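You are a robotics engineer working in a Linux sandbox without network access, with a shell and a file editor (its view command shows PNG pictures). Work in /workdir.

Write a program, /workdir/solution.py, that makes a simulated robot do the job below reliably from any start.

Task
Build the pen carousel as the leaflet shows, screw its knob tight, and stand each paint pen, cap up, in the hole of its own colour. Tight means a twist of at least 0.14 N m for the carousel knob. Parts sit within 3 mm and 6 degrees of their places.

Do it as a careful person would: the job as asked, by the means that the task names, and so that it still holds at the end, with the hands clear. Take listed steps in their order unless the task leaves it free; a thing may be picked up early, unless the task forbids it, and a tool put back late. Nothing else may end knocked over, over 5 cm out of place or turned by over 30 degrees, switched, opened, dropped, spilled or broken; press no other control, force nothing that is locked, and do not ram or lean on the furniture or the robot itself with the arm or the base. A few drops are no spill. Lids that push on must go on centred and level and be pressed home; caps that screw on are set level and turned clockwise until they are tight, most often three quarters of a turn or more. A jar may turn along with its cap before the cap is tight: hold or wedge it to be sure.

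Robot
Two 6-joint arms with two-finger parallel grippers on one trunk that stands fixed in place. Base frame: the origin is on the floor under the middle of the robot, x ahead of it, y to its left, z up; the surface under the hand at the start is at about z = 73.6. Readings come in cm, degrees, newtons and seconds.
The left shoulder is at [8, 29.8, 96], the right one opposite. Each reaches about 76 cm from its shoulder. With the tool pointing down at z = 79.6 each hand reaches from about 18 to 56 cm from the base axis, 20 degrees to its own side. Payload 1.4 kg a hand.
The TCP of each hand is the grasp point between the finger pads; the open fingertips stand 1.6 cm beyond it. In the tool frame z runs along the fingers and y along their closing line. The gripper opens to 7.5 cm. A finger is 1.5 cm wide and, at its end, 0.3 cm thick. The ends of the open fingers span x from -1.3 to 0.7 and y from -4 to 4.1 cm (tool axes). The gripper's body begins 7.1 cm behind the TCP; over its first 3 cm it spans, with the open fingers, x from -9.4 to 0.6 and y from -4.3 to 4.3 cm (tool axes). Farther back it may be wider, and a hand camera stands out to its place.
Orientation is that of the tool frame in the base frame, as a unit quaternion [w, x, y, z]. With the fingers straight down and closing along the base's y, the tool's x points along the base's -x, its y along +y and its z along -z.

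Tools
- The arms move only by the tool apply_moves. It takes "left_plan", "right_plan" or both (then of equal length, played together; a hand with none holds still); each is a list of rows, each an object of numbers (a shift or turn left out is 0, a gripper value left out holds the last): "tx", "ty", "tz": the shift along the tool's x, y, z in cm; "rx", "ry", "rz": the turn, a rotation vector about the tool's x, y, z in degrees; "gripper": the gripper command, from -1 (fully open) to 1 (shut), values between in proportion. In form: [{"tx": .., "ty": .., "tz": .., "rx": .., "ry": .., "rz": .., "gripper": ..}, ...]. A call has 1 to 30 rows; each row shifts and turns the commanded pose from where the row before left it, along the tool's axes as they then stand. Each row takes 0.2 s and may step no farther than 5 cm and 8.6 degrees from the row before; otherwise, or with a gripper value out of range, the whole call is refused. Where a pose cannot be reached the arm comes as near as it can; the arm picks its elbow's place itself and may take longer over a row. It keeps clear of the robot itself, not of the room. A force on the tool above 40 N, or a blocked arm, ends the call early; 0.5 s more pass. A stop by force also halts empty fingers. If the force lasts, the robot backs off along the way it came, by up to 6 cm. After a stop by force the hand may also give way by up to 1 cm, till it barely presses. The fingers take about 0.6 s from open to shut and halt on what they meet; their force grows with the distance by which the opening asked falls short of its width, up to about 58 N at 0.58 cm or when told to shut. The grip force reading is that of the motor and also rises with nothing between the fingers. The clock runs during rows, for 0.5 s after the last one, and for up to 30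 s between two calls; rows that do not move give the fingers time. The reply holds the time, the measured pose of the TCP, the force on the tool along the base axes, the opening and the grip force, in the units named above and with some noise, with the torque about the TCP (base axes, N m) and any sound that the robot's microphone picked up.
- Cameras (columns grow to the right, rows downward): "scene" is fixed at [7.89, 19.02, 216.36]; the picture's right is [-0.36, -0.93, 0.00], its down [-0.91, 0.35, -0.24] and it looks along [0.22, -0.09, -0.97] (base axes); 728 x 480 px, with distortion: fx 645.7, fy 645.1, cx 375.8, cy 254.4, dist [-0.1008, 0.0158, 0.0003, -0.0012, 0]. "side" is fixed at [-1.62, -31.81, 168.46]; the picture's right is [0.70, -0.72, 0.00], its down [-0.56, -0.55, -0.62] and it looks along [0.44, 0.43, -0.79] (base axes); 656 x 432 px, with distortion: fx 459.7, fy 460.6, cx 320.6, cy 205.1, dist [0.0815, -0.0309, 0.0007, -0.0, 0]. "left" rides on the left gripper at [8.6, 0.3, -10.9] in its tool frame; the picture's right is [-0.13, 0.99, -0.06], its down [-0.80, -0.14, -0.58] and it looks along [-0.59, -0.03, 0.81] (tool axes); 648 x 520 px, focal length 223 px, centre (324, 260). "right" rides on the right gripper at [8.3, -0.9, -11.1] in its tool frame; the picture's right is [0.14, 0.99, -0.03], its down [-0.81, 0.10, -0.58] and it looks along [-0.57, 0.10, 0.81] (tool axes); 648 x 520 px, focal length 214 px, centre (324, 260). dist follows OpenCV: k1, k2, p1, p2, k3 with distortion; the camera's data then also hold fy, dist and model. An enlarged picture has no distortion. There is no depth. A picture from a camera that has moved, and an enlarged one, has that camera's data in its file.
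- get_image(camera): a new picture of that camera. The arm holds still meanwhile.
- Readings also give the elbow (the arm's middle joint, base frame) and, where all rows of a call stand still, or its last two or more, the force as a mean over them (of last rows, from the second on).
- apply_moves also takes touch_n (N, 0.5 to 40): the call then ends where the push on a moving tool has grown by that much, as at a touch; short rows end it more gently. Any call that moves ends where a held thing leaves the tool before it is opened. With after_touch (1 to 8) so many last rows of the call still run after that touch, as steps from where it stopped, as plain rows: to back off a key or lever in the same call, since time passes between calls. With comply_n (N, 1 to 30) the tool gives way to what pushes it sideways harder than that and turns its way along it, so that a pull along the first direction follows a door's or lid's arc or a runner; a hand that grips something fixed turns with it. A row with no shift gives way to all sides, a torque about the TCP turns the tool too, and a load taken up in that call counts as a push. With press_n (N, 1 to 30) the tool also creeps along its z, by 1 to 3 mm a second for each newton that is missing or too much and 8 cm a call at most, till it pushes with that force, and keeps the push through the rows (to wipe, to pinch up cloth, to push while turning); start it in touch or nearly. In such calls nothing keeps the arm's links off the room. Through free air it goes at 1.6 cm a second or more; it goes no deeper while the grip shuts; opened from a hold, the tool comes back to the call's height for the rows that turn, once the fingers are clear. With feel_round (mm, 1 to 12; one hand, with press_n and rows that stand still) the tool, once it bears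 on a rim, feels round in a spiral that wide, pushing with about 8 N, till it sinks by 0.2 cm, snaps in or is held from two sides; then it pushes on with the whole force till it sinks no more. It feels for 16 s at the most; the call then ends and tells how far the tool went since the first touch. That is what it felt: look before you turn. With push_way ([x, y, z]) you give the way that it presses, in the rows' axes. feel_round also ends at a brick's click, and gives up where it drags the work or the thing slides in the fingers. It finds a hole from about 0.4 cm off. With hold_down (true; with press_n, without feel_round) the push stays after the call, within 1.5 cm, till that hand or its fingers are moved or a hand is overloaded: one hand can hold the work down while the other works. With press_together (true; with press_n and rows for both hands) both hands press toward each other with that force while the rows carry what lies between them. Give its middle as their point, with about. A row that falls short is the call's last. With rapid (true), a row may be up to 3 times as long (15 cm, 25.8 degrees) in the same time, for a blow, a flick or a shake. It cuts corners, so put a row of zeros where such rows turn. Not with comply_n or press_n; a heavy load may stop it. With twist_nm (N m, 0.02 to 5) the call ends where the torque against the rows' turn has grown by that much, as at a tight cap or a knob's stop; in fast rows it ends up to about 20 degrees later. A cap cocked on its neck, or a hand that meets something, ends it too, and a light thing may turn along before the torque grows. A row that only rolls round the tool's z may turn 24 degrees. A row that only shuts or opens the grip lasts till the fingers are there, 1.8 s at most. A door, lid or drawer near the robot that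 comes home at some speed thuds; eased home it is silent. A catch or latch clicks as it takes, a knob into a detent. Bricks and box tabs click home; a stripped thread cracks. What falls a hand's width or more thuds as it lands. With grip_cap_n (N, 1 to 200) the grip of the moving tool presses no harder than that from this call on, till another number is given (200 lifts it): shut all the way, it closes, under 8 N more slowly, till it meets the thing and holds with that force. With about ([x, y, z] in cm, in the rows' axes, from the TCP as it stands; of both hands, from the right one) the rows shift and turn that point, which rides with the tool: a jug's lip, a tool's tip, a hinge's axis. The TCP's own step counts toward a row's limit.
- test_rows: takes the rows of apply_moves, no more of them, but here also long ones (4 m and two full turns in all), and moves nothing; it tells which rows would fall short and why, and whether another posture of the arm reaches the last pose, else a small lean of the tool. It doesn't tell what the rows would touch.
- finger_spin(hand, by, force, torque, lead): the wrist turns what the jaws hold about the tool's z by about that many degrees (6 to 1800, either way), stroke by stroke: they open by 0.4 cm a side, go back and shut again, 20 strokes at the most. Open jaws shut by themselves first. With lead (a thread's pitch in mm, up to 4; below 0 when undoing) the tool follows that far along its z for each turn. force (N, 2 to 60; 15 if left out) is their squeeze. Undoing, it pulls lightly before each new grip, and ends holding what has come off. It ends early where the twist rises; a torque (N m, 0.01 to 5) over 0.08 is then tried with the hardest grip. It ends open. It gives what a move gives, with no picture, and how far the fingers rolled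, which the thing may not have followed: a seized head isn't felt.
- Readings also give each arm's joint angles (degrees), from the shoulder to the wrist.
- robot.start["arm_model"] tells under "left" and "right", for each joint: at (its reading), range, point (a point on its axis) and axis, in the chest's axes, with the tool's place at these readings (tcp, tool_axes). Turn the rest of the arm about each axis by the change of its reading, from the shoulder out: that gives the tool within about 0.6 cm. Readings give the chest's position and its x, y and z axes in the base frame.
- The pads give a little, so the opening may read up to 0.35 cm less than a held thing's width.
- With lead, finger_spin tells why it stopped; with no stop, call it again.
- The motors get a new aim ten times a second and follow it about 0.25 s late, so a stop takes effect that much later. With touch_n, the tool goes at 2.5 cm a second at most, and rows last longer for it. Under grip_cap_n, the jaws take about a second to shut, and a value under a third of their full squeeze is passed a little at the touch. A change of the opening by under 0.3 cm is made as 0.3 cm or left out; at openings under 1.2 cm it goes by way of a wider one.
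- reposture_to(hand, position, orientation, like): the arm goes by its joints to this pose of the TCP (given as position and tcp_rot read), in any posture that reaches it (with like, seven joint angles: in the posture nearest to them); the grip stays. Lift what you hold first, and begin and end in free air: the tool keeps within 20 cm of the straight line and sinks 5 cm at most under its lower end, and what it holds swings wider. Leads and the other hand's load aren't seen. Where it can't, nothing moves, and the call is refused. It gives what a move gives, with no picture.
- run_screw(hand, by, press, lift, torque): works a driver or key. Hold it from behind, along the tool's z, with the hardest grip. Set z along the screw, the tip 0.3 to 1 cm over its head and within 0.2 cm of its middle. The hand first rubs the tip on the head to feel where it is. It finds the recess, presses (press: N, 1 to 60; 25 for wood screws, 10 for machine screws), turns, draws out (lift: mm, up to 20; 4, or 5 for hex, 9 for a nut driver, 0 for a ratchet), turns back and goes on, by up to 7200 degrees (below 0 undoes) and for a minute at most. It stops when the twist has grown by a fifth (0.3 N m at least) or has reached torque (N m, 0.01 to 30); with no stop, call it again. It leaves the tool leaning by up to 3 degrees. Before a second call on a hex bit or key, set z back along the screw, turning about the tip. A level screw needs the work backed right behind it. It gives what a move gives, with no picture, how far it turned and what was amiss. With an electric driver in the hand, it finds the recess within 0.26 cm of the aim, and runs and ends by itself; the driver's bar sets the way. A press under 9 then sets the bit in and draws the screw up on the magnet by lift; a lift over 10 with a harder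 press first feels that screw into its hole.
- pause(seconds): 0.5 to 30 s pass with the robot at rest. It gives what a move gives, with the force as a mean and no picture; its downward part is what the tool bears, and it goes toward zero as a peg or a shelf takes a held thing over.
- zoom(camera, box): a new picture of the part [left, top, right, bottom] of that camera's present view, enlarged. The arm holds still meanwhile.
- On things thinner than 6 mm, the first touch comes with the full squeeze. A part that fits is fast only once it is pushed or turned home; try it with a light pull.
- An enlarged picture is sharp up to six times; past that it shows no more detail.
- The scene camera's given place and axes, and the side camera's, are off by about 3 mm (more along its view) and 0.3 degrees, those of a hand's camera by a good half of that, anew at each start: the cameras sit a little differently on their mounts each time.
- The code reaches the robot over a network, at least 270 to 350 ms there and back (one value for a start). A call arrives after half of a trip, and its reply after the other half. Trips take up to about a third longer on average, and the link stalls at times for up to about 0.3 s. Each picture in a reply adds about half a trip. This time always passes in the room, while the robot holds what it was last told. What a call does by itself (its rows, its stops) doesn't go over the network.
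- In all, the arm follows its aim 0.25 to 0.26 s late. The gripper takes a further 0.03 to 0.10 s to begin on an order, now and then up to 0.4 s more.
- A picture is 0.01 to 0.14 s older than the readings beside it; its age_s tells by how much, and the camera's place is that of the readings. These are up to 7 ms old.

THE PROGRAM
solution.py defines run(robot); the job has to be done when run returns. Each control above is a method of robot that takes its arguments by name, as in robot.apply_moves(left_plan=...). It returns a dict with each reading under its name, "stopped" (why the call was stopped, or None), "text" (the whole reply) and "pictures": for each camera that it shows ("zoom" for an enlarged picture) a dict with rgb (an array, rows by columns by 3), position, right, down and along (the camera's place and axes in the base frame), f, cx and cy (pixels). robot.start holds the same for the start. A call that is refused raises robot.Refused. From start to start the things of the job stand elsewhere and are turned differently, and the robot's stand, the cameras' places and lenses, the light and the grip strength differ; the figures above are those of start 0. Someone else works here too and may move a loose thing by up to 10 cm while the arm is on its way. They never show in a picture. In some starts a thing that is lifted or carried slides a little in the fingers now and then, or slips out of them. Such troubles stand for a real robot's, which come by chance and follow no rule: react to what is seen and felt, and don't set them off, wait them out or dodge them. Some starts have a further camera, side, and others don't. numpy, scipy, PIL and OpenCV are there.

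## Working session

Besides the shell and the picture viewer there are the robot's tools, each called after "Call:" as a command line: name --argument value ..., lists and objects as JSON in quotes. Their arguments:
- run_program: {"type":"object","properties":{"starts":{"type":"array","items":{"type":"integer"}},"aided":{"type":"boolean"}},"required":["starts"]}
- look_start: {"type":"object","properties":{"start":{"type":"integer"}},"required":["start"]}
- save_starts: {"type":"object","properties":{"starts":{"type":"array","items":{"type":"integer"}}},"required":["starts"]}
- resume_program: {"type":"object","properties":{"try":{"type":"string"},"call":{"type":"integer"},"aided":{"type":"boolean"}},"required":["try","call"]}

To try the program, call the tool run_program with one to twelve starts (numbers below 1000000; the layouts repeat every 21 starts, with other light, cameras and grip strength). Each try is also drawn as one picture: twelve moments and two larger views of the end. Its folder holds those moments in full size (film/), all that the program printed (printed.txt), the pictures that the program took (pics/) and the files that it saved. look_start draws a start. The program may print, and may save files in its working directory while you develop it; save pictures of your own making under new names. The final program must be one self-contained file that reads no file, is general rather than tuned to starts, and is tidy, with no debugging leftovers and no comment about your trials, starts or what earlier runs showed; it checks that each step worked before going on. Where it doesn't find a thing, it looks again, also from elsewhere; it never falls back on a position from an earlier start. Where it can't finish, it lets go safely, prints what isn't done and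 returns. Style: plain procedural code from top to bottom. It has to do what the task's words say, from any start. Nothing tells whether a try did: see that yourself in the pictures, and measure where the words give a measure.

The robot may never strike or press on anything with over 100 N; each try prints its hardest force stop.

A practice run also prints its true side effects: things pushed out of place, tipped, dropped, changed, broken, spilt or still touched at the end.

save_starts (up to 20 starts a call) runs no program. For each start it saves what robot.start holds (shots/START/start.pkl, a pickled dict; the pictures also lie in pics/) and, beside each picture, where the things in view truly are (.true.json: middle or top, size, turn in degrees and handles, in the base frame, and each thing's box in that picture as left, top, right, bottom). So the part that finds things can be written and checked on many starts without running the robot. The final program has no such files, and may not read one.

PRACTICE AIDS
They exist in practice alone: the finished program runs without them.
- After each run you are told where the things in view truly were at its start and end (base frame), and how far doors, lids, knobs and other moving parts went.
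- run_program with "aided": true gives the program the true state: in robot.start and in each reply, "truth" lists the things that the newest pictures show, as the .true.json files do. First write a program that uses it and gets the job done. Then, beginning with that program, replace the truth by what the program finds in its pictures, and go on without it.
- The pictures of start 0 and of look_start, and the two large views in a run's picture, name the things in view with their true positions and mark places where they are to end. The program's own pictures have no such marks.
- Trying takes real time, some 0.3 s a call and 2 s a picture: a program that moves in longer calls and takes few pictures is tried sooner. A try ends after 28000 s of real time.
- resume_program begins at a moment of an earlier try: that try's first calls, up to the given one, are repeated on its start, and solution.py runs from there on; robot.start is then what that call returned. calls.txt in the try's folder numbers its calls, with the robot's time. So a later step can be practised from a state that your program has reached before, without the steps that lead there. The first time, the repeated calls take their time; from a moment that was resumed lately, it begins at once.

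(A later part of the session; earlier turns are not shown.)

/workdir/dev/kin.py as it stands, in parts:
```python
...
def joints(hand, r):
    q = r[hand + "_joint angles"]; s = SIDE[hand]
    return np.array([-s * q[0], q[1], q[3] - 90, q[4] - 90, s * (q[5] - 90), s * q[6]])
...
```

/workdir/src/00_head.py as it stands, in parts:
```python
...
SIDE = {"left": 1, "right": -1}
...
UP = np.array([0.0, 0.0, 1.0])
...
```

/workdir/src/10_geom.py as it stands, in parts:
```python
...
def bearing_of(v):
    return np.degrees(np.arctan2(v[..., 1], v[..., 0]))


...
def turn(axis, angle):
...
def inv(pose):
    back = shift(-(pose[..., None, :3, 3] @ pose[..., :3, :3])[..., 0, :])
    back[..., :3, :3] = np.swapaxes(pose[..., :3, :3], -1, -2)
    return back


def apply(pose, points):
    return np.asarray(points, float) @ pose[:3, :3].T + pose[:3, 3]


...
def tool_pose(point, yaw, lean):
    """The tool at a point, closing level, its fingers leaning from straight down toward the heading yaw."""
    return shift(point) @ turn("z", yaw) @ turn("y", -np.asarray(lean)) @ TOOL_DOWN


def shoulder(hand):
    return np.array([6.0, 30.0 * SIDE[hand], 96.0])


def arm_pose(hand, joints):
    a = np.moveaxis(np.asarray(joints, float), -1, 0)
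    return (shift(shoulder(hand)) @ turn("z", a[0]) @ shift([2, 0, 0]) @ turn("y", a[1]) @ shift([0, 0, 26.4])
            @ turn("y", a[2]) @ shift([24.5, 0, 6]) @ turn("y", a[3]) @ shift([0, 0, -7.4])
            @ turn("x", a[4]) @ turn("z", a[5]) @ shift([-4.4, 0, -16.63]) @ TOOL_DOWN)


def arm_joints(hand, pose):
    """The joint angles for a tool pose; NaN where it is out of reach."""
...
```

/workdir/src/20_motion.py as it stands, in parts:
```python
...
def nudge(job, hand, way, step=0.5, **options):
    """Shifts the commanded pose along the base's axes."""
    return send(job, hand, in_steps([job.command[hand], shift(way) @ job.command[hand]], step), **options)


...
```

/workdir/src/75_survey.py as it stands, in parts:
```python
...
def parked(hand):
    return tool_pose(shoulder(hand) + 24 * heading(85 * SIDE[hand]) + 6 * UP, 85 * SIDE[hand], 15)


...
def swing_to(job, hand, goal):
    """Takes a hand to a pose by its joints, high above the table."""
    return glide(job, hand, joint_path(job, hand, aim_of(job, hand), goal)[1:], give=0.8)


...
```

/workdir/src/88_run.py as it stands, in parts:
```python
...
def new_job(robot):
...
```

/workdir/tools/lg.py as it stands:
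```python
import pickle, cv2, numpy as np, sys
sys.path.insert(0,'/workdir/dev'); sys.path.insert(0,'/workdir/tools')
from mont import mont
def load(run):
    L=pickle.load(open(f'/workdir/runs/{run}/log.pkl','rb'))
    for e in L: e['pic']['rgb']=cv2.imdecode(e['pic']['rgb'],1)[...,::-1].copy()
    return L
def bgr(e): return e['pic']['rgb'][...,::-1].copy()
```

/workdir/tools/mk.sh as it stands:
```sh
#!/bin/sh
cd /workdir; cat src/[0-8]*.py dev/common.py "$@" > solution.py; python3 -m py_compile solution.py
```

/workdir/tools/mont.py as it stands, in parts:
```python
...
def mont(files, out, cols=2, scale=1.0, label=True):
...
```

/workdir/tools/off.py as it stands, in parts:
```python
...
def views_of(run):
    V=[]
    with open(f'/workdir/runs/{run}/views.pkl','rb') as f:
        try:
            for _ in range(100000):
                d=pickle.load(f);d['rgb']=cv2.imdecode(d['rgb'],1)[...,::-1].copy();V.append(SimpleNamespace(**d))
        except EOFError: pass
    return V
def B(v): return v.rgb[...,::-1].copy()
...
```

Call:
run_program --starts '[0,11]' --aided true

```text
start 0: the program ran to its end; ended at 192 s after 116 calls; force stops 0; side effects: none; picture: runs/017_start0/film.png
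truly, at the start (base frame, cm): thrust bearing middle [35.2, 16.2, 75.3], turned 35.0 degrees; pen tray middle [51.9, 28.0, 75.8], turned 15.0 degrees; short spacer middle [34.3, 11.7, 75.5], turned 39.0 degrees; colour wheel middle [47.7, -6.0, 76.1], turned -146.0 degrees; long spacer middle [34.3, 20.9, 76.0], turned 82.0 degrees; nib dish middle [29.8, 27.8, 75.5], turned 86.0 degrees; brass collar middle [33.3, 5.5, 75.3], turned 163.0 degrees; red paint pen middle [57.8, 44.0, 81.9], turned 124.0 degrees; orange paint pen middle [61.7, 41.0, 81.9], turned -54.0 degrees; yellow paint pen middle [53.9, 47.1, 81.9], turned -20.0 degrees; green paint pen middle [40.0, -22.2, 81.9], turned 115.0 degrees; teal paint pen middle [50.9, -23.9, 81.9], turned -70.0 degrees; blue paint pen middle [41.5, -26.9, 81.9], turned 111.0 degrees; purple paint pen middle [50.8, 43.2, 81.9], turned 168.0 degrees; pink paint pen middle [44.7, -20.7, 81.9], turned -1.0 degrees; brown paint pen middle [54.7, 40.1, 81.9], turned -113.0 degrees
truly, at the end (base frame, cm): thrust bearing middle [35.2, 16.2, 75.3], turned 35.0 degrees; pen tray middle [51.9, 28.0, 75.8], turned 15.0 degrees; short spacer middle [34.3, 11.7, 75.5], turned 39.0 degrees; colour wheel middle [47.7, -6.0, 76.1], turned -146.0 degrees; long spacer middle [34.3, 20.9, 76.0], turned 82.0 degrees; nib dish middle [29.8, 27.8, 75.5], turned 86.0 degrees; brass collar middle [33.3, 5.5, 75.3], turned 163.0 degrees; red paint pen middle [57.8, 44.0, 81.9], turned 124.0 degrees; orange paint pen middle [61.7, 41.0, 81.9], turned -54.0 degrees; yellow paint pen middle [53.9, 47.1, 81.9], turned -20.0 degrees; green paint pen middle [40.0, -22.2, 81.9], turned 115.0 degrees; teal paint pen middle [50.9, -23.9,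 81.9], turned -70.0 degrees; blue paint pen middle [41.5, -26.9, 81.9], turned 111.0 degrees; purple paint pen middle [50.8, 43.2, 81.9], turned 168.0 degrees; pink paint pen middle [44.7, -20.7, 81.9], turned -1.0 degrees; brown paint pen middle [54.7, 40.1, 81.9], turned -113.0 degrees

start 11: the program ran to its end; ended at 187 s after 116 calls; force stops 0; side effects: none; picture: runs/017_start11/film.png
truly, at the start (base frame, cm): thrust bearing middle [39.6, 0.7, 75.1], turned 68.0 degrees; pen tray middle [54.5, -17.3, 75.8], turned 77.0 degrees; short spacer middle [65.2, -32.7, 75.4], turned 61.0 degrees; colour wheel middle [49.8, 16.8, 76.1], turned -165.0 degrees; long spacer middle [36.9, 8.3, 76.0], turned -63.0 degrees; nib dish middle [30.5, 2.6, 75.4], turned 109.0 degrees; brass collar middle [38.5, -8.6, 75.1], turned 78.0 degrees; red paint pen middle [52.5, 29.6, 82.0], turned -105.0 degrees; orange paint pen middle [58.4, -34.0, 82.0], turned 101.0 degrees; yellow paint pen middle [57.8, -28.9, 82.0], turned -66.0 degrees; green paint pen middle [42.6, 35.4, 82.0], turned 95.0 degrees; teal paint pen middle [53.8, -39.7, 82.0], turned -17.0 degrees; blue paint pen middle [42.2, 30.2, 82.0], turned -71.0 degrees; purple paint pen middle [52.8, 34.7, 82.0], turned 112.0 degrees; pink paint pen middle [47.4, 29.9, 82.0], turned 130.0 degrees; brown paint pen middle [52.7, -29.4, 82.0], turned -4.0 degrees
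truly, at the end (base frame, cm): thrust bearing middle [39.6, 0.7, 75.1], turned 68.0 degrees; pen tray middle [54.5, -17.3, 75.8], turned 77.0 degrees; short spacer middle [65.2, -32.7, 75.4], turned 61.0 degrees; colour wheel middle [49.8, 16.8, 76.1], turned -165.0 degrees; long spacer middle [36.9, 8.3, 76.0], turned -63.0 degrees; nib dish middle [30.5, 2.6, 75.4], turned 109.0 degrees; brass collar middle [38.5, -8.6, 75.1], turned 78.0 degrees; red paint pen middle [52.5, 29.6, 82.0], turned -105.0 degrees; orange paint pen middle [58.4, -34.0, 82.0], turned 101.0 degrees; yellow paint pen middle [57.8, -28.9, 82.0], turned -66.0 degrees; green paint pen middle [42.6, 35.4, 82.0], turned 95.0 degrees; teal paint pen middle [53.8, -39.7, 82.0], turned -17.0 degrees; blue paint pen middle [42.2, 30.2, 82.0], turned -71.0 degrees; purple paint pen middle [52.8, 34.7, 82.0], turned 112.0 degrees; pink paint pen middle [47.4, 29.9, 82.0], turned 130.0 degrees; brown paint pen middle [52.7, -29.4, 82.0], turned -4.0 degrees
```

```bash
cd /workdir/tools && export OPENBLAS_NUM_THREADS=1 && cat > t20.py <<'E'
from off import *
R=pickle.load(open(f'/workdir/runs/{sys.argv[1]}/fr.pkl','rb'));p=None
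for h,tag,c,q,t,F,M in R[int(sys.argv[2]):int(sys.argv[3])]:
    f=lambda v:' '.join(f'{x:5.2f}' for x in v)
    if tag=='arrive': print('q',q)
    print(h[0],f'{tag:6s}','dc',f(c-p[0]) if p and tag!='arrive' else ' '*35,'| lag',f(c-q),'|',f((arm_pose(h,c)-arm_pose(h,q))[:3,3]));p=(c,q)
E
python3 t20.py 017_start0 0 110
```

```text
q [-40.92  22.5  -13.17 -59.89   0.03  -0.01]
l arrive dc                                     | lag -0.23  0.30  0.13 -0.59 -0.03  0.01 |  0.00 -0.29 -0.20
l wait   dc  0.00  0.00  0.00  0.00  0.00  0.00 | lag -0.10  0.29  0.14 -0.56  0.02 -0.02 |  0.08 -0.18 -0.20
l wait   dc  0.00  0.00  0.00  0.00  0.00  0.00 | lag -0.10  0.29  0.14 -0.56  0.02 -0.02 |  0.08 -0.18 -0.20
l z-1    dc  0.00 -0.12  2.44 -2.32  0.00  0.00 | lag -0.04  0.10  0.37 -0.67  0.15 -0.02 |  0.09 -0.07 -0.16
l z-1    dc  0.00 -0.02  2.30 -2.28  0.00  0.00 | lag -0.04 -0.01  0.38 -0.44  0.13  0.03 |  0.01 -0.01 -0.14
l z-1    dc  0.00  0.07  2.17 -2.24 -0.00 -0.00 | lag -0.07  0.00  0.62 -0.48  0.04 -0.02 | -0.08 -0.00 -0.31
l wait   dc  0.00  0.00  0.00  0.00  0.00  0.00 | lag  0.01 -0.02  0.41 -0.35  0.01 -0.09 | -0.01  0.04 -0.18
l z1     dc -0.00 -0.07 -2.17  2.24  0.00  0.00 | lag  0.00 -0.24 -0.12  0.02  0.06 -0.02 |  0.02  0.01  0.30
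l z1     dc -0.00  0.02 -2.30  2.28  0.00  0.00 | lag  0.02 -0.24  0.32 -0.05  0.05  0.00 | -0.06  0.10 -0.00
l z1     dc  0.00  0.12 -2.44  2.32  0.00  0.00 | lag  0.03 -0.08 -0.02  0.03  0.08 -0.02 |  0.02  0.05  0.08
l wait   dc  0.00  0.00  0.00  0.00  0.00  0.00 | lag  0.03 -0.08 -0.04  0.06  0.08 -0.02 |  0.02  0.05  0.09
l z-1t   dc  0.00 -0.12  2.44 -2.32  0.00  0.00 | lag  0.03 -0.17  0.54 -0.61 -0.01 -0.03 |  0.03  0.02 -0.06
l z-1t   dc  0.00 -0.02  2.30 -2.28  0.00  0.00 | lag  0.03 -0.15  0.39 -0.63  0.02 -0.08 |  0.07 -0.01  0.03
l z-1t   dc  0.00  0.07  2.17 -2.24 -0.00 -0.00 | lag -0.10 -0.10  0.41 -0.53  0.05 -0.04 | -0.03 -0.07 -0.05
l wait   dc  0.00  0.00  0.00  0.00  0.00  0.00 | lag -0.09 -0.08  0.38 -0.53  0.05 -0.05 | -0.02 -0.07 -0.05
l z1t    dc -0.00 -0.07 -2.17  2.24  0.00  0.00 | lag -0.12 -0.21 -0.05 -0.26  0.07  0.04 |  0.00 -0.12  0.30
l z1t    dc -0.00  0.02 -2.30  2.28  0.00  0.00 | lag -0.13 -0.19  0.16 -0.20  0.08 -0.02 | -0.07 -0.07  0.11
l z1t    dc  0.00  0.12 -2.44  2.32  0.00  0.00 | lag -0.00 -0.19  0.42 -0.57  0.06 -0.02 |  0.04 -0.01  0.03
l wait   dc  0.00  0.00  0.00  0.00  0.00  0.00 | lag -0.07 -0.09  0.26 -0.38  0.17 -0.01 |  0.02 -0.03 -0.00
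l joint  dc  0.50  0.50 -0.50  1.00  1.00  1.00 | lag  0.10  0.32 -0.35  0.45  0.18 -0.02 |  0.10  0.12 -0.15
l joint  dc  0.50  0.50 -0.50  1.00  1.00  1.00 | lag  0.10  0.09  0.09 -0.15  0.25  0.21 |  0.12  0.09 -0.10
l joint  dc  0.50  0.50 -0.50  1.00  1.00  1.00 | lag -0.17  0.20  0.09 -0.04  0.46  0.08 | -0.01 -0.03 -0.23
l joint  dc  0.50  0.50 -0.50  1.00  1.00  1.00 | lag  0.06  0.15  0.16 -0.07  0.44  0.32 |  0.09  0.13 -0.22
l joint  dc -0.30 -0.30  0.30 -0.60 -0.60 -0.60 | lag -0.11 -0.18  0.63 -0.85 -0.02 -0.20 | -0.00 -0.12 -0.06
l joint  dc -0.30 -0.30  0.30 -0.60 -0.60 -0.60 | lag -0.22 -0.49  0.82 -0.71 -0.12 -0.08 | -0.20 -0.14  0.05
l joint  dc -0.30 -0.30  0.30 -0.60 -0.60 -0.60 | lag -0.30 -0.68  0.77 -0.81  0.06 -0.29 | -0.18 -0.16  0.28
l joint  dc -0.30 -0.30  0.30 -0.60 -0.60 -0.60 | lag -0.22 -0.82  0.82 -0.85  0.02 -0.08 | -0.17 -0.11  0.38
l joint  dc -0.30 -0.30  0.30 -0.60 -0.60 -0.60 | lag  0.02 -0.68  0.53 -0.50 -0.19 -0.07 | -0.07  0.03  0.37
l joint  dc -0.50 -0.50  0.50 -1.00 -1.00 -1.00 | lag -0.14 -0.70  0.51 -0.53 -0.13 -0.00 | -0.16 -0.08  0.41
l joint  dc -1.00 -1.00  1.00 -2.00 -2.00 -2.00 | lag  0.04 -0.88  0.68 -0.26 -0.29 -0.36 | -0.19  0.14  0.38
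l joint  dc  0.30  0.30 -0.30  0.60  0.60  0.60 | lag  0.11 -0.45  0.26  0.07  0.14  0.06 | -0.03  0.21  0.19
l joint  dc  0.30  0.30 -0.30  0.60  0.60  0.60 | lag  0.28 -0.10  0.04  0.22 -0.17 -0.19 |  0.08  0.23  0.00
l joint  dc  0.30  0.30 -0.30  0.60  0.60  0.60 | lag  0.11 -0.09  0.35 -0.12  0.28  0.01 |  0.07  0.19 -0.14
l joint  dc  0.30  0.30 -0.30  0.60  0.60  0.60 | lag  0.29  0.03  0.27  0.05  0.09  0.22 |  0.11  0.27 -0.23
l joint  dc  0.30  0.30 -0.30  0.60  0.60  0.60 | lag  0.08 -0.02  0.68 -0.23  0.34  0.04 |  0.02  0.22 -0.40
l joint  dc  0.50  0.50 -0.50  1.00  1.00  1.00 | lag  0.11 -0.06  0.35  0.11  0.05  0.09 | -0.04  0.18 -0.22
q [ -9.37  -1.36  10.41 -29.48   0.31   0.11]
l arrive dc                                     | lag  0.01 -0.68  1.22 -0.52 -0.31 -0.11 | -0.31 -0.03 -0.25
l wait   dc  0.00  0.00  0.00  0.00  0.00  0.00 | lag  0.02 -0.80  1.34 -0.62 -0.30 -0.12 | -0.32 -0.02 -0.24
l wait   dc  0.00  0.00  0.00  0.00  0.00  0.00 | lag  0.02 -0.80  1.34 -0.62 -0.30 -0.12 | -0.32 -0.02 -0.24
l z-1    dc  0.00 -0.11  2.39 -2.27  0.00  0.00 | lag  0.04 -0.47  0.75 -0.73 -0.28 -0.15 | -0.03 -0.05 -0.10
l z-1    dc -0.00 -0.03  2.30 -2.27  0.00  0.00 | lag -0.01  0.01  0.16 -0.50 -0.30 -0.22 |  0.13 -0.10 -0.05
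l z-1    dc  0.00  0.06  2.22 -2.27 -0.00 -0.00 | lag -0.07  0.09  0.29 -0.67 -0.14 -0.06 |  0.15 -0.10 -0.14
l wait   dc  0.00  0.00  0.00  0.00  0.00  0.00 | lag -0.05  0.09  0.29 -0.67 -0.15 -0.08 |  0.15 -0.09 -0.14
l z1     dc -0.00 -0.06 -2.22  2.27  0.00  0.00 | lag -0.21  0.03 -0.17 -0.04 -0.12 -0.04 |  0.07 -0.16  0.08
l z1     dc  0.00  0.03 -2.30  2.27 -0.00 -0.00 | lag -0.08  0.02 -0.06  0.09 -0.17 -0.04 | -0.02 -0.09  0.02
l z1     dc  0.00  0.11 -2.39  2.27  0.00  0.00 | lag  0.03 -0.07  0.09  0.02 -0.18 -0.03 | -0.05 -0.03 -0.01
l wait   dc  0.00  0.00  0.00  0.00  0.00  0.00 | lag -0.04 -0.08  0.08  0.04 -0.18 -0.08 | -0.06 -0.06 -0.00
l z-1t   dc  0.00 -0.11  2.39 -2.27  0.00  0.00 | lag  0.03 -0.12  0.40 -0.36 -0.20 -0.15 | -0.02 -0.03 -0.12
l z-1t   dc -0.00 -0.03  2.30 -2.27  0.00  0.00 | lag -0.15 -0.19  0.24 -0.37 -0.14 -0.11 |  0.03 -0.12 -0.00
l z-1t   dc  0.00  0.06  2.22 -2.27 -0.00 -0.00 | lag -0.04 -0.15  0.35 -0.27 -0.17 -0.08 | -0.05 -0.06 -0.08
l wait   dc  0.00  0.00  0.00  0.00  0.00  0.00 | lag -0.04 -0.15  0.37 -0.29 -0.17 -0.08 | -0.05 -0.06 -0.09
l z1t    dc -0.00 -0.06 -2.22  2.27  0.00  0.00 | lag  0.06 -0.09 -0.26  0.17 -0.20 -0.18 |  0.04 -0.02  0.17
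l z1t    dc  0.00  0.03 -2.30  2.27 -0.00 -0.00 | lag -0.02 -0.05 -0.05  0.03 -0.18 -0.10 | -0.00 -0.06  0.05
l z1t    dc  0.00  0.11 -2.39  2.27  0.00  0.00 | lag  0.01 -0.04  0.26 -0.19 -0.20 -0.13 | -0.03 -0.04 -0.10
l wait   dc  0.00  0.00  0.00  0.00  0.00  0.00 | lag  0.01 -0.04  0.26 -0.19 -0.20 -0.13 | -0.03 -0.04 -0.10
q [ 41.11  22.51 -13.08 -60.22   0.15  -0.1 ]
r arrive dc                                     | lag  0.03  0.30  0.04 -0.25 -0.15  0.10 |  0.10  0.06 -0.22
r wait   dc  0.00  0.00  0.00  0.00  0.00  0.00 | lag -0.15  0.34 -0.06 -0.22 -0.05  0.12 |  0.21 -0.03 -0.20
r wait   dc  0.00  0.00  0.00  0.00  0.00  0.00 | lag -0.15  0.34 -0.06 -0.22 -0.05  0.12 |  0.21 -0.03 -0.20
r z-1    dc  0.00 -0.12  2.44 -2.32  0.00  0.00 | lag -0.14  0.32 -0.52 -0.01 -0.02  0.13 |  0.25  0.03  0.09
r z-1    dc  0.00 -0.02  2.30 -2.28  0.00  0.00 | lag -0.16  0.24 -0.29  0.02 -0.08  0.14 |  0.21 -0.06 -0.01
r z-1    dc  0.00  0.07  2.17 -2.24  0.00  0.00 | lag -0.19  0.41 -0.48  0.04 -0.05  0.16 |  0.28 -0.03 -0.03
r wait   dc  0.00  0.00  0.00  0.00  0.00  0.00 | lag -0.18  0.43 -0.48  0.02 -0.06  0.16 |  0.28 -0.02 -0.04
r z1     dc  0.00 -0.07 -2.17  2.24  0.00  0.00 | lag -0.23  0.34 -0.39  0.56  0.03  0.18 |  0.13 -0.17 -0.17
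r z1     dc  0.00  0.02 -2.30  2.28  0.00  0.00 | lag -0.15  0.44 -0.84  0.75 -0.09  0.09 |  0.17 -0.08  0.01
r z1     dc  0.00  0.12 -2.44  2.32  0.00  0.00 | lag -0.10  0.41 -0.58  0.69 -0.02  0.20 |  0.08 -0.08 -0.14
r wait   dc  0.00  0.00  0.00  0.00  0.00  0.00 | lag -0.10  0.41 -0.58  0.69 -0.02  0.20 |  0.08 -0.08 -0.14
r z-1t   dc  0.00 -0.12  2.44 -2.32  0.00  0.00 | lag -0.16  0.32 -0.48  0.23 -0.04  0.12 |  0.20 -0.05 -0.00
r z-1t   dc  0.00 -0.02  2.30 -2.28  0.00  0.00 | lag -0.22  0.26 -0.14 -0.05  0.00  0.16 |  0.21 -0.10 -0.11
r z-1t   dc  0.00  0.07  2.17 -2.24  0.00  0.00 | lag -0.12  0.30 -0.12 -0.04  0.10  0.13 |  0.12 -0.01 -0.17
r wait   dc  0.00  0.00  0.00  0.00  0.00  0.00 | lag -0.11  0.32 -0.12 -0.05  0.09  0.12 |  0.12 -0.00 -0.18
r z1t    dc  0.00 -0.07 -2.17  2.24  0.00  0.00 | lag -0.09  0.32 -0.85  0.85  0.00  0.10 |  0.09 -0.04  0.09
r z1t    dc  0.00  0.02 -2.30  2.28  0.00  0.00 | lag -0.01  0.37 -1.02  0.73 -0.12  0.12 |  0.13  0.05  0.20
r z1t    dc  0.00  0.12 -2.44  2.32  0.00  0.00 | lag -0.15  0.40 -0.94  0.59  0.09  0.17 |  0.19 -0.00  0.16
r wait   dc  0.00  0.00  0.00  0.00  0.00  0.00 | lag -0.15  0.39 -0.92  0.57  0.09  0.17 |  0.19 -0.00  0.15
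r joint  dc  0.50  0.50 -0.50  1.00  1.00  1.00 | lag  0.15  0.38 -0.11  0.03 -0.02  0.37 | -0.02  0.13 -0.26
r joint  dc  0.50  0.50 -0.50  1.00  1.00  1.00 | lag  0.10  0.26 -0.22  0.21  0.23  0.29 | -0.07  0.12 -0.13
r joint  dc  0.50  0.50 -0.50  1.00  1.00  1.00 | lag  0.01  0.28 -0.09  0.02  0.08  0.13 |  0.02  0.06 -0.19
r joint  dc  0.50  0.50 -0.50  1.00  1.00  1.00 | lag  0.03  0.15 -0.02  0.12  0.27  0.19 | -0.08  0.05 -0.14
r joint  dc -0.30 -0.30  0.30 -0.60 -0.60 -0.60 | lag -0.06 -0.15  0.00  0.18 -0.24 -0.02 |  0.03 -0.14  0.08
r joint  dc -0.30 -0.30  0.30 -0.60 -0.60 -0.60 | lag -0.19 -0.43  0.15  0.02 -0.20 -0.44 |  0.06 -0.22  0.27
r joint  dc -0.30 -0.30  0.30 -0.60 -0.60 -0.60 | lag -0.16 -0.41  0.23 -0.25  0.05 -0.33 |  0.05 -0.10  0.27
r joint  dc -0.30 -0.30  0.30 -0.60 -0.60 -0.60 | lag -0.18 -0.24 -0.20  0.08 -0.23 -0.13 |  0.16 -0.16  0.33
r joint  dc -0.30 -0.30  0.30 -0.60 -0.60 -0.60 | lag -0.25 -0.19 -0.39  0.21 -0.05  0.12 |  0.19 -0.17  0.40
r joint  dc -0.50 -0.50  0.50 -1.00 -1.00 -1.00 | lag -0.23 -0.16 -0.33  0.20 -0.28 -0.17 |  0.20 -0.20  0.33
r joint  dc -1.00 -1.00  1.00 -2.00 -2.00 -2.00 | lag -0.20  0.07 -0.22 -0.40 -0.18 -0.10 |  0.30 -0.05  0.21
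r joint  dc  0.30  0.30 -0.30  0.60  0.60  0.60 | lag -0.02  0.40 -0.68  0.32 -0.06  0.21 |  0.15  0.05  0.04
r joint  dc  0.30  0.30 -0.30  0.60  0.60  0.60 | lag  0.12  0.43 -0.33  0.08  0.01 -0.06 |  0.02  0.17 -0.17
r joint  dc  0.30  0.30 -0.30  0.60  0.60  0.60 | lag  0.06  0.50 -0.35  0.29  0.00  0.04 |  0.02  0.09 -0.28
r joint  dc  0.30  0.30 -0.30  0.60  0.60  0.60 | lag -0.05  0.25  0.10 -0.06  0.24  0.03 |  0.00  0.03 -0.28
r joint  dc  0.30  0.30 -0.30  0.60  0.60  0.60 | lag  0.09  0.44 -0.25  0.07 -0.06  0.22 |  0.05  0.11 -0.23
r joint  dc  0.50  0.50 -0.50  1.00  1.00  1.00 | lag  0.09  0.57 -0.36 -0.03  0.06  0.26 |  0.09  0.19 -0.24
q [ 10.02  -2.03  11.52 -29.96  -0.06   0.02]
r arrive dc                                     | lag -0.46 -0.01  0.12 -0.04  0.06 -0.02 |  0.01 -0.23 -0.05
r wait   dc  0.00  0.00  0.00  0.00  0.00  0.00 | lag -0.29 -0.08  0.16 -0.14  0.03  0.06 |  0.02 -0.15 -0.03
r wait   dc  0.00  0.00  0.00  0.00  0.00  0.00 | lag -0.29 -0.08  0.16 -0.14  0.03  0.06 |  0.02 -0.15 -0.03
r z-1    dc  0.00 -0.11  2.39 -2.27  0.00  0.00 | lag  0.01 -0.09  0.25 -0.56 -0.08 -0.11 |  0.13  0.01 -0.04
r z-1    dc  0.00 -0.03  2.30 -2.27  0.00  0.00 | lag -0.03  0.01  0.11 -0.41 -0.06 -0.07 |  0.13 -0.01 -0.03
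r z-1    dc -0.00  0.06  2.22 -2.27  0.00  0.00 | lag -0.06  0.07  0.22 -0.35 -0.03 -0.04 |  0.06 -0.03 -0.12
r wait   dc  0.00  0.00  0.00  0.00  0.00  0.00 | lag -0.06  0.07  0.22 -0.35 -0.03 -0.04 |  0.06 -0.03 -0.12
r z1     dc  0.00 -0.06 -2.22  2.27 -0.00 -0.00 | lag  0.04 -0.00 -0.01 -0.16 -0.07 -0.14 |  0.07  0.02  0.02
r z1     dc -0.00  0.03 -2.30  2.27  0.00  0.00 | lag -0.07 -0.05 -0.01 -0.12 -0.03 -0.03 |  0.06 -0.04  0.04
r z1     dc  0.00  0.11 -2.39  2.27  0.00  0.00 | lag -0.11 -0.03  0.21 -0.14  0.11 -0.02 | -0.02 -0.03 -0.08
r wait   dc  0.00  0.00  0.00  0.00  0.00  0.00 | lag -0.11 -0.03  0.18 -0.11  0.11 -0.02 | -0.02 -0.03 -0.07
r z-1t   dc  0.00 -0.11  2.39 -2.27 -0.00 -0.00 | lag -0.10 -0.24  0.65 -0.60  0.09 -0.03 | -0.02 -0.03 -0.17
r z-1t   dc  0.00 -0.03  2.30 -2.27  0.00  0.00 | lag -0.03 -0.13  0.39 -0.32 -0.04 -0.07 | -0.03 -0.03 -0.11
r z-1t   dc -0.00  0.06  2.22 -2.27  0.00  0.00 | lag -0.09 -0.02  0.48 -0.75 -0.04 -0.02 |  0.11 -0.04 -0.18
r wait   dc  0.00  0.00  0.00  0.00  0.00  0.00 | lag -0.16 -0.04  0.50 -0.75 -0.01  0.06 |  0.11 -0.08 -0.18
r z1t    dc  0.00 -0.06 -2.22  2.27 -0.00 -0.00 | lag -0.07 -0.04 -0.07 -0.18 -0.05 -0.04 |  0.11 -0.03  0.07
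r z1t    dc  0.00  0.03 -2.30  2.27  0.00  0.00 | lag -0.12  0.02  0.11 -0.19 -0.01  0.01 |  0.05 -0.06 -0.05
r z1t    dc  0.00  0.11 -2.39  2.27  0.00  0.00 | lag -0.06  0.11 -0.24  0.19 -0.02 -0.05 |  0.03 -0.03  0.06
r wait   dc  0.00  0.00  0.00  0.00  0.00  0.00 | lag -0.06  0.11 -0.24  0.19 -0.02 -0.05 |  0.03 -0.03  0.06
```

```bash
cd /workdir && cat > dev/f1.py <<'E'

def run(robot):
    job = new_job(robot); R = []
    def rec(h, tag):
        R.append((h, tag, arm_joints(h, job.command[h]), job.joints[h].copy(), job.reply['t'], job.reply[h + '_force'], job.reply[h + '_wrist_torque']))
    for h in SIDE: swing_to(job, h, parked(h))
    for h, s in SIDE.items():
        for point, lean in (([46, -8 * s, 99], 50), ([42, 12 * s, 99], 50)):
            P = tool_pose(point, bearing_of(np.array(point) - shoulder(h)), lean)
            swing_to(job, h, P); rec(h, 'arrive')
            for step, o in ((0.06, {}), (0.15, {}), (0.6, {}), (0.3, dict(touch_n=6))):
                for k in range(9): nudge(job, h, -0.5 * UP, step, **o); rec(h, f'{step}')
                nudge(job, h, 4.5 * UP, 2); rec(h, 'up')
        swing_to(job, h, parked(h))
    pickle.dump(R, open('fr.pkl', 'wb'))
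E
tools/mk.sh dev/f1.py; cat > tools/t21.py <<'E'
from off import *
R=pickle.load(open(f'/workdir/runs/{sys.argv[1]}/fr.pkl','rb'));cur=[]
foot=apply(inv(tool_pose([0,0,0],0,50)),[0,0,-12])
for h,tag,c,q,t,F,M in R:
    d=apply(turn('z',-c[0]),apply(arm_pose(h,q),foot)-apply(arm_pose(h,c),foot))
    if tag in('arrive','up'):
        if cur:
            a=np.array(cur);f=lambda v:' '.join(f'{100*x:4.0f}' for x in v)
            print(h[0],f'{last:5s}',f(a[:,0]),'|',f(a[:,1]),'|',f(a[:,2]))
        cur=[d]
        if tag=='arrive': print(q)
    else: cur.append(d);last=tag
E
```

```text
(no output)
```

Call:
run_program --starts '[11]' --aided true

```text
start 11: the program ran to its end; ended at 305 s after 170 calls; force stops 0; side effects: none; picture: runs/018_start11/film.png
truly, at the start (base frame, cm): thrust bearing middle [39.6, 0.7, 75.1], turned 68.0 degrees; pen tray middle [54.5, -17.3, 75.8], turned 77.0 degrees; short spacer middle [65.2, -32.7, 75.4], turned 61.0 degrees; colour wheel middle [49.8, 16.8, 76.1], turned -165.0 degrees; long spacer middle [36.9, 8.3, 76.0], turned -63.0 degrees; nib dish middle [30.5, 2.6, 75.4], turned 109.0 degrees; brass collar middle [38.5, -8.6, 75.1], turned 78.0 degrees; red paint pen middle [52.5, 29.6, 82.0], turned -105.0 degrees; orange paint pen middle [58.4, -34.0, 82.0], turned 101.0 degrees; yellow paint pen middle [57.8, -28.9, 82.0], turned -66.0 degrees; green paint pen middle [42.6, 35.4, 82.0], turned 95.0 degrees; teal paint pen middle [53.8, -39.7, 82.0], turned -17.0 degrees; blue paint pen middle [42.2, 30.2, 82.0], turned -71.0 degrees; purple paint pen middle [52.8, 34.7, 82.0], turned 112.0 degrees; pink paint pen middle [47.4, 29.9, 82.0], turned 130.0 degrees; brown paint pen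 middle [52.7, -29.4, 82.0], turned -4.0 degrees
truly, at the end (base frame, cm): thrust bearing middle [39.6, 0.7, 75.1], turned 68.0 degrees; pen tray middle [54.5, -17.3, 75.8], turned 77.0 degrees; short spacer middle [65.2, -32.7, 75.4], turned 61.0 degrees; colour wheel middle [49.8, 16.8, 76.1], turned -165.0 degrees; long spacer middle [36.9, 8.3, 76.0], turned -63.0 degrees; nib dish middle [30.5, 2.6, 75.4], turned 109.0 degrees; brass collar middle [38.5, -8.6, 75.1], turned 78.0 degrees; red paint pen middle [52.5, 29.6, 82.0], turned -105.0 degrees; orange paint pen middle [58.4, -34.0, 82.0], turned 101.0 degrees; yellow paint pen middle [57.8, -28.9, 82.0], turned -66.0 degrees; green paint pen middle [42.6, 35.4, 82.0], turned 95.0 degrees; teal paint pen middle [53.8, -39.7, 82.0], turned -17.0 degrees; blue paint pen middle [42.2, 30.2, 82.0], turned -71.0 degrees; purple paint pen middle [52.8, 34.7, 82.0], turned 112.0 degrees; pink paint pen middle [47.4, 29.9, 82.0], turned 130.0 degrees; brown paint pen middle [52.7, -29.4, 82.0], turned -4.0 degrees
```

```bash
cd /workdir/tools && export OPENBLAS_NUM_THREADS=1 && python3 t21.py 018_start11; python3 t20.py 018_start11 0 42
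```

```text
[-43.5   27.32 -10.66 -67.25   0.09   0.09]
l 0.06   -20    4   17   19   31   36   35   43   42   58 |   -3   -3   -5   -6   -5   -6   -7   -6   -7   -9 |    3   30   27   30   39   45   37   49   37   45
l 0.15    30   37   43   47   50   43   50   48   50   54 |   -0   -1   -3   -5   -6   -8   -4   -6   -2   -7 |  -72  -27   -7   -0    9    9   22   14   22   32
l 0.6     29   36   26   42   39   41   44   48   48   42 |    1   -6   -4   -8   -6   -1   -7   -5   -4  -11 |  -79  -43  -45  -23  -10    8   13   14   20   24
l 0.3     32   38   43   35   53   52   56   51   58   63 |   -5   -5    1   -4   -5   -6   -0  -15   -5   -6 |  -66  -37  -18  -22    7    9   25   20   26   19
l 0.3     44 |   -3 |  -59
[-26.81  -3.42  27.73 -74.62   0.06  -0.04]
l 0.06    51   46   59   66   69   75   78   80   96   98 |  -16  -14  -12  -12  -13  -10  -16  -19  -14  -16 |  -27  -10    7    7   11    4    2   -2    8    6
l 0.15    76   88   95   95   98   96   97   91   97   89 |   -9  -11   -8  -17  -14  -11  -15  -15  -14  -15 |  -48  -13    5  -12   -4   -5    1  -11   -5  -11
l 0.6     79   99   93   91   90   91   93   82   86   92 |   -8  -13  -18   -9  -18  -17  -18  -23  -19  -11 |  -62  -15  -14  -15  -10  -17  -17  -24  -15  -23
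l 0.3     78   89   96   99  101   94   96  100  102  101 |  -18  -13  -15  -17  -11  -19  -19  -19  -13  -16 |  -63  -25  -10  -13  -13  -16  -14   -9  -14  -10
r 0.3     84 |  -11 |  -61
[ 43.44  27.47 -10.88 -67.17   0.01   0.05]
r 0.06   -15    1   16   20   21   24   23   36   49   53 |   -0    7    3    7   10   -1    3    7    8    9 |    2   26   32   26   35   29   16   23   24   39
r 0.15    41   30   38   35   33   41   43   50   50   45 |    8    4    5    3    5   18    9    7   -3    8 |  -66  -44  -26  -16  -14   -0   22   30   19   12
r 0.6     38   45   27   33   39   42   40   39   50   47 |    4    5    4    7    8    2    6   11   -2    9 |  -69  -35  -34  -26   -8    3    9    7   16   11
r 0.3     29   32   35   46   44   50   51   50   46   52 |    7    7    4   15    5    4    6    4   10    7 |  -67  -36  -28   -4   -2    9   21    8    8   20
r 0.3     41 |    8 |  -69
[ 26.93  -3.34  27.7  -74.75  -0.2   -0.12]
r 0.06    58   46   54   58   68   64   80   87   89   96 |   19   19   22   20   20   19   18   18   21   12 |  -28  -18    1   -2    1   -8    9    5   -3  -10
r 0.15    81   93   94   90   89   91   82   86   86   85 |    8   18   17   18   14   12   15   18   17   19 |  -58  -20   -8  -13  -13  -13  -20   -8  -15  -10
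r 0.6     79   92   95   82   90   86   92   90   81   82 |   10   14   13   18   18   19   18   16   11   15 |  -69  -30  -18  -25  -18  -19  -20  -17  -17  -20
r 0.3     80   92   89   88   92   90   93   90   94   95 |   12   14   16   14   18   16   16   16   15   16 |  -63  -28  -20  -13  -12  -21  -18  -19  -17  -16
q [-43.5   27.32 -10.66 -67.25   0.09   0.09]
l arrive dc                                     | lag  0.04  0.33 -0.34 -0.11 -0.09 -0.09 |  0.14 -0.10 -0.03
l 0.06   dc  0.00  0.07  1.03 -1.10  0.00  0.00 | lag  0.00  0.35 -0.04  0.03  0.06 -0.02 |  0.03 -0.00 -0.30
l 0.06   dc  0.00  0.09  1.00 -1.09  0.00  0.00 | lag  0.02  0.05  0.33 -0.05  0.04 -0.04 | -0.05  0.10 -0.27
l 0.06   dc  0.00  0.11  0.97 -1.08  0.00  0.00 | lag  0.03  0.02  0.45 -0.13  0.04 -0.04 | -0.06  0.12 -0.30
l 0.06   dc  0.00  0.14  0.94 -1.08  0.00  0.00 | lag  0.03 -0.23  1.02 -0.46  0.04 -0.04 | -0.15  0.20 -0.39
l 0.06   dc  0.00  0.16  0.91 -1.07  0.00  0.00 | lag -0.00 -0.16  0.97 -0.35  0.12 -0.05 | -0.17  0.21 -0.45
l 0.06   dc  0.00  0.18  0.88 -1.06  0.00  0.00 | lag  0.07 -0.19  0.87 -0.25 -0.03 -0.05 | -0.15  0.23 -0.37
l 0.06   dc  0.00  0.20  0.86 -1.05  0.00  0.00 | lag  0.07 -0.31  1.32 -0.59 -0.03 -0.04 | -0.21  0.28 -0.49
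l 0.06   dc  0.00  0.22  0.83 -1.05  0.00  0.00 | lag  0.05 -0.43  1.30 -0.53  0.02 -0.05 | -0.22  0.29 -0.37
l 0.06   dc  0.00  0.24  0.80 -1.04  0.00  0.00 | lag  0.03 -0.59  1.64 -0.58  0.10 -0.07 | -0.31  0.38 -0.45
l up     dc  0.00 -1.40 -8.23  9.63  0.00  0.00 | lag -0.00 -1.49  0.93  0.01 -0.07 -0.15 | -0.31  0.28  0.72
l 0.15   dc  0.00  0.07  1.03 -1.10  0.00  0.00 | lag  0.00 -1.22  1.36 -0.38  0.03  0.01 | -0.30  0.30  0.27
l 0.15   dc  0.00  0.09  1.00 -1.09  0.00  0.00 | lag -0.01 -1.16  1.65 -0.59  0.10 -0.00 | -0.32  0.33  0.07
l 0.15   dc  0.00  0.11  0.97 -1.08  0.00  0.00 | lag  0.04 -1.04  1.53 -0.43 -0.01 -0.07 | -0.31  0.35  0.00
l 0.15   dc  0.00  0.14  0.94 -1.08  0.00  0.00 | lag  0.01 -0.92  1.46 -0.36  0.07 -0.09 | -0.31  0.35 -0.09
l 0.15   dc  0.00  0.16  0.91 -1.07  0.00  0.00 | lag  0.03 -0.74  1.20 -0.27  0.06 -0.10 | -0.25  0.31 -0.09
l 0.15   dc  0.00  0.18  0.88 -1.06  0.00  0.00 | lag  0.02 -0.68  1.32 -0.31  0.05 -0.03 | -0.29  0.32 -0.22
l 0.15   dc  0.00  0.20  0.86 -1.05  0.00  0.00 | lag  0.04 -0.70  1.19 -0.18 -0.03 -0.18 | -0.28  0.32 -0.14
l 0.15   dc  0.00  0.22  0.83 -1.05  0.00  0.00 | lag  0.01 -0.54  1.05 -0.06 -0.03 -0.11 | -0.29  0.29 -0.22
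l 0.15   dc  0.00  0.24  0.80 -1.04  0.00  0.00 | lag  0.07 -0.61  1.39 -0.36 -0.03 -0.05 | -0.29  0.36 -0.32
l up     dc  0.00 -1.40 -8.23  9.63  0.00  0.00 | lag -0.06 -1.25  0.30  0.59  0.05 -0.10 | -0.29  0.23  0.79
l 0.6    dc  0.00  0.07  1.03 -1.10  0.00  0.00 | lag  0.07 -1.23  1.00 -0.02 -0.02 -0.02 | -0.26  0.33  0.43
l 0.6    dc  0.00  0.09  1.00 -1.09  0.00  0.00 | lag  0.02 -1.17  0.96 -0.18  0.04 -0.05 | -0.23  0.26  0.45
l 0.6    dc  0.00  0.11  0.97 -1.08  0.00  0.00 | lag  0.07 -0.99  0.94  0.09  0.01  0.00 | -0.25  0.34  0.23
l 0.6    dc  0.00  0.14  0.94 -1.08 -0.00 -0.00 | lag  0.05 -0.86  1.03 -0.11 -0.02 -0.08 | -0.24  0.30  0.10
l 0.6    dc  0.00  0.16  0.91 -1.07  0.00  0.00 | lag  0.01 -0.74  1.20 -0.31 -0.03 -0.04 | -0.27  0.27 -0.08
l 0.6    dc  0.00  0.18  0.88 -1.06  0.00  0.00 | lag  0.04 -0.63  1.06 -0.15  0.01 -0.09 | -0.24  0.30 -0.13
l 0.6    dc  0.00  0.20  0.86 -1.05  0.00  0.00 | lag  0.02 -0.70  1.19 -0.18 -0.02 -0.17 | -0.29  0.31 -0.14
l 0.6    dc  0.00  0.22  0.83 -1.05  0.00  0.00 | lag  0.01 -0.65  1.26 -0.30 -0.01 -0.16 | -0.29  0.30 -0.20
l 0.6    dc  0.00  0.24  0.80 -1.04  0.00  0.00 | lag  0.09 -0.46  1.05 -0.25 -0.01 -0.08 | -0.19  0.31 -0.24
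l up     dc -0.00 -1.40 -8.23  9.63  0.00  0.00 | lag  0.12 -1.26  0.59  0.35 -0.17 -0.05 | -0.24  0.32  0.66
l 0.3    dc  0.00  0.07  1.03 -1.10  0.00  0.00 | lag  0.05 -1.25  1.18 -0.17 -0.01 -0.01 | -0.28  0.33  0.37
l 0.3    dc  0.00  0.09  1.00 -1.09  0.00  0.00 | lag -0.04 -1.04  1.14 -0.09  0.04 -0.06 | -0.33  0.28  0.18
l 0.3    dc  0.00  0.11  0.97 -1.08  0.00  0.00 | lag  0.01 -0.99  1.05 -0.16  0.09 -0.01 | -0.25  0.28  0.22
l 0.3    dc  0.00  0.14  0.94 -1.08  0.00  0.00 | lag  0.02 -0.85  1.24 -0.09 -0.02 -0.17 | -0.32  0.34 -0.07
l 0.3    dc  0.00  0.16  0.91 -1.07  0.00  0.00 | lag  0.04 -0.80  1.19 -0.07  0.03 -0.04 | -0.30  0.35 -0.09
l 0.3    dc  0.00  0.18  0.88 -1.06  0.00  0.00 | lag -0.01 -0.70  1.34 -0.20 -0.01 -0.09 | -0.35  0.32 -0.25
l 0.3    dc  0.00  0.20  0.86 -1.05  0.00  0.00 | lag  0.15 -0.72  1.34 -0.29 -0.06 -0.12 | -0.23  0.41 -0.20
l 0.3    dc  0.00  0.22  0.83 -1.05  0.00  0.00 | lag  0.02 -0.81  1.60 -0.45  0.00 -0.13 | -0.35  0.37 -0.26
l 0.3    dc  0.00  0.24  0.80 -1.04  0.00  0.00 | lag  0.03 -0.94  1.64 -0.36 -0.01 -0.13 | -0.38  0.41 -0.19
l up     dc  0.00 -1.40 -8.23  9.63 -0.00 -0.00 | lag  0.02 -1.43  0.95  0.24  0.01  0.00 | -0.34  0.36  0.59
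q [-26.81  -3.42  27.73 -74.62   0.06  -0.04]
l arrive dc                                     | lag  0.27 -1.48  0.89  0.37 -0.06  0.04 | -0.42  0.40  0.27
```

```bash
cd /workdir/tools && export OPENBLAS_NUM_THREADS=1 && cat > t22.py <<'E'
from off import *
ims=[]
for run,I in (('016_start0',[39,40,41,42]),('016_start1',[39,40,41,44]),('016_start11',[40,41,52,62])):
    V=views_of(run)
    for i in I: ims.append(np.ascontiguousarray(B(V[i])[::-1,::-1]))
mont([cv2.resize(i,(648,520)) for i in ims],'../v/a.png',4,0.62)
E
python3 t22.py
```

```text
(no output)
```

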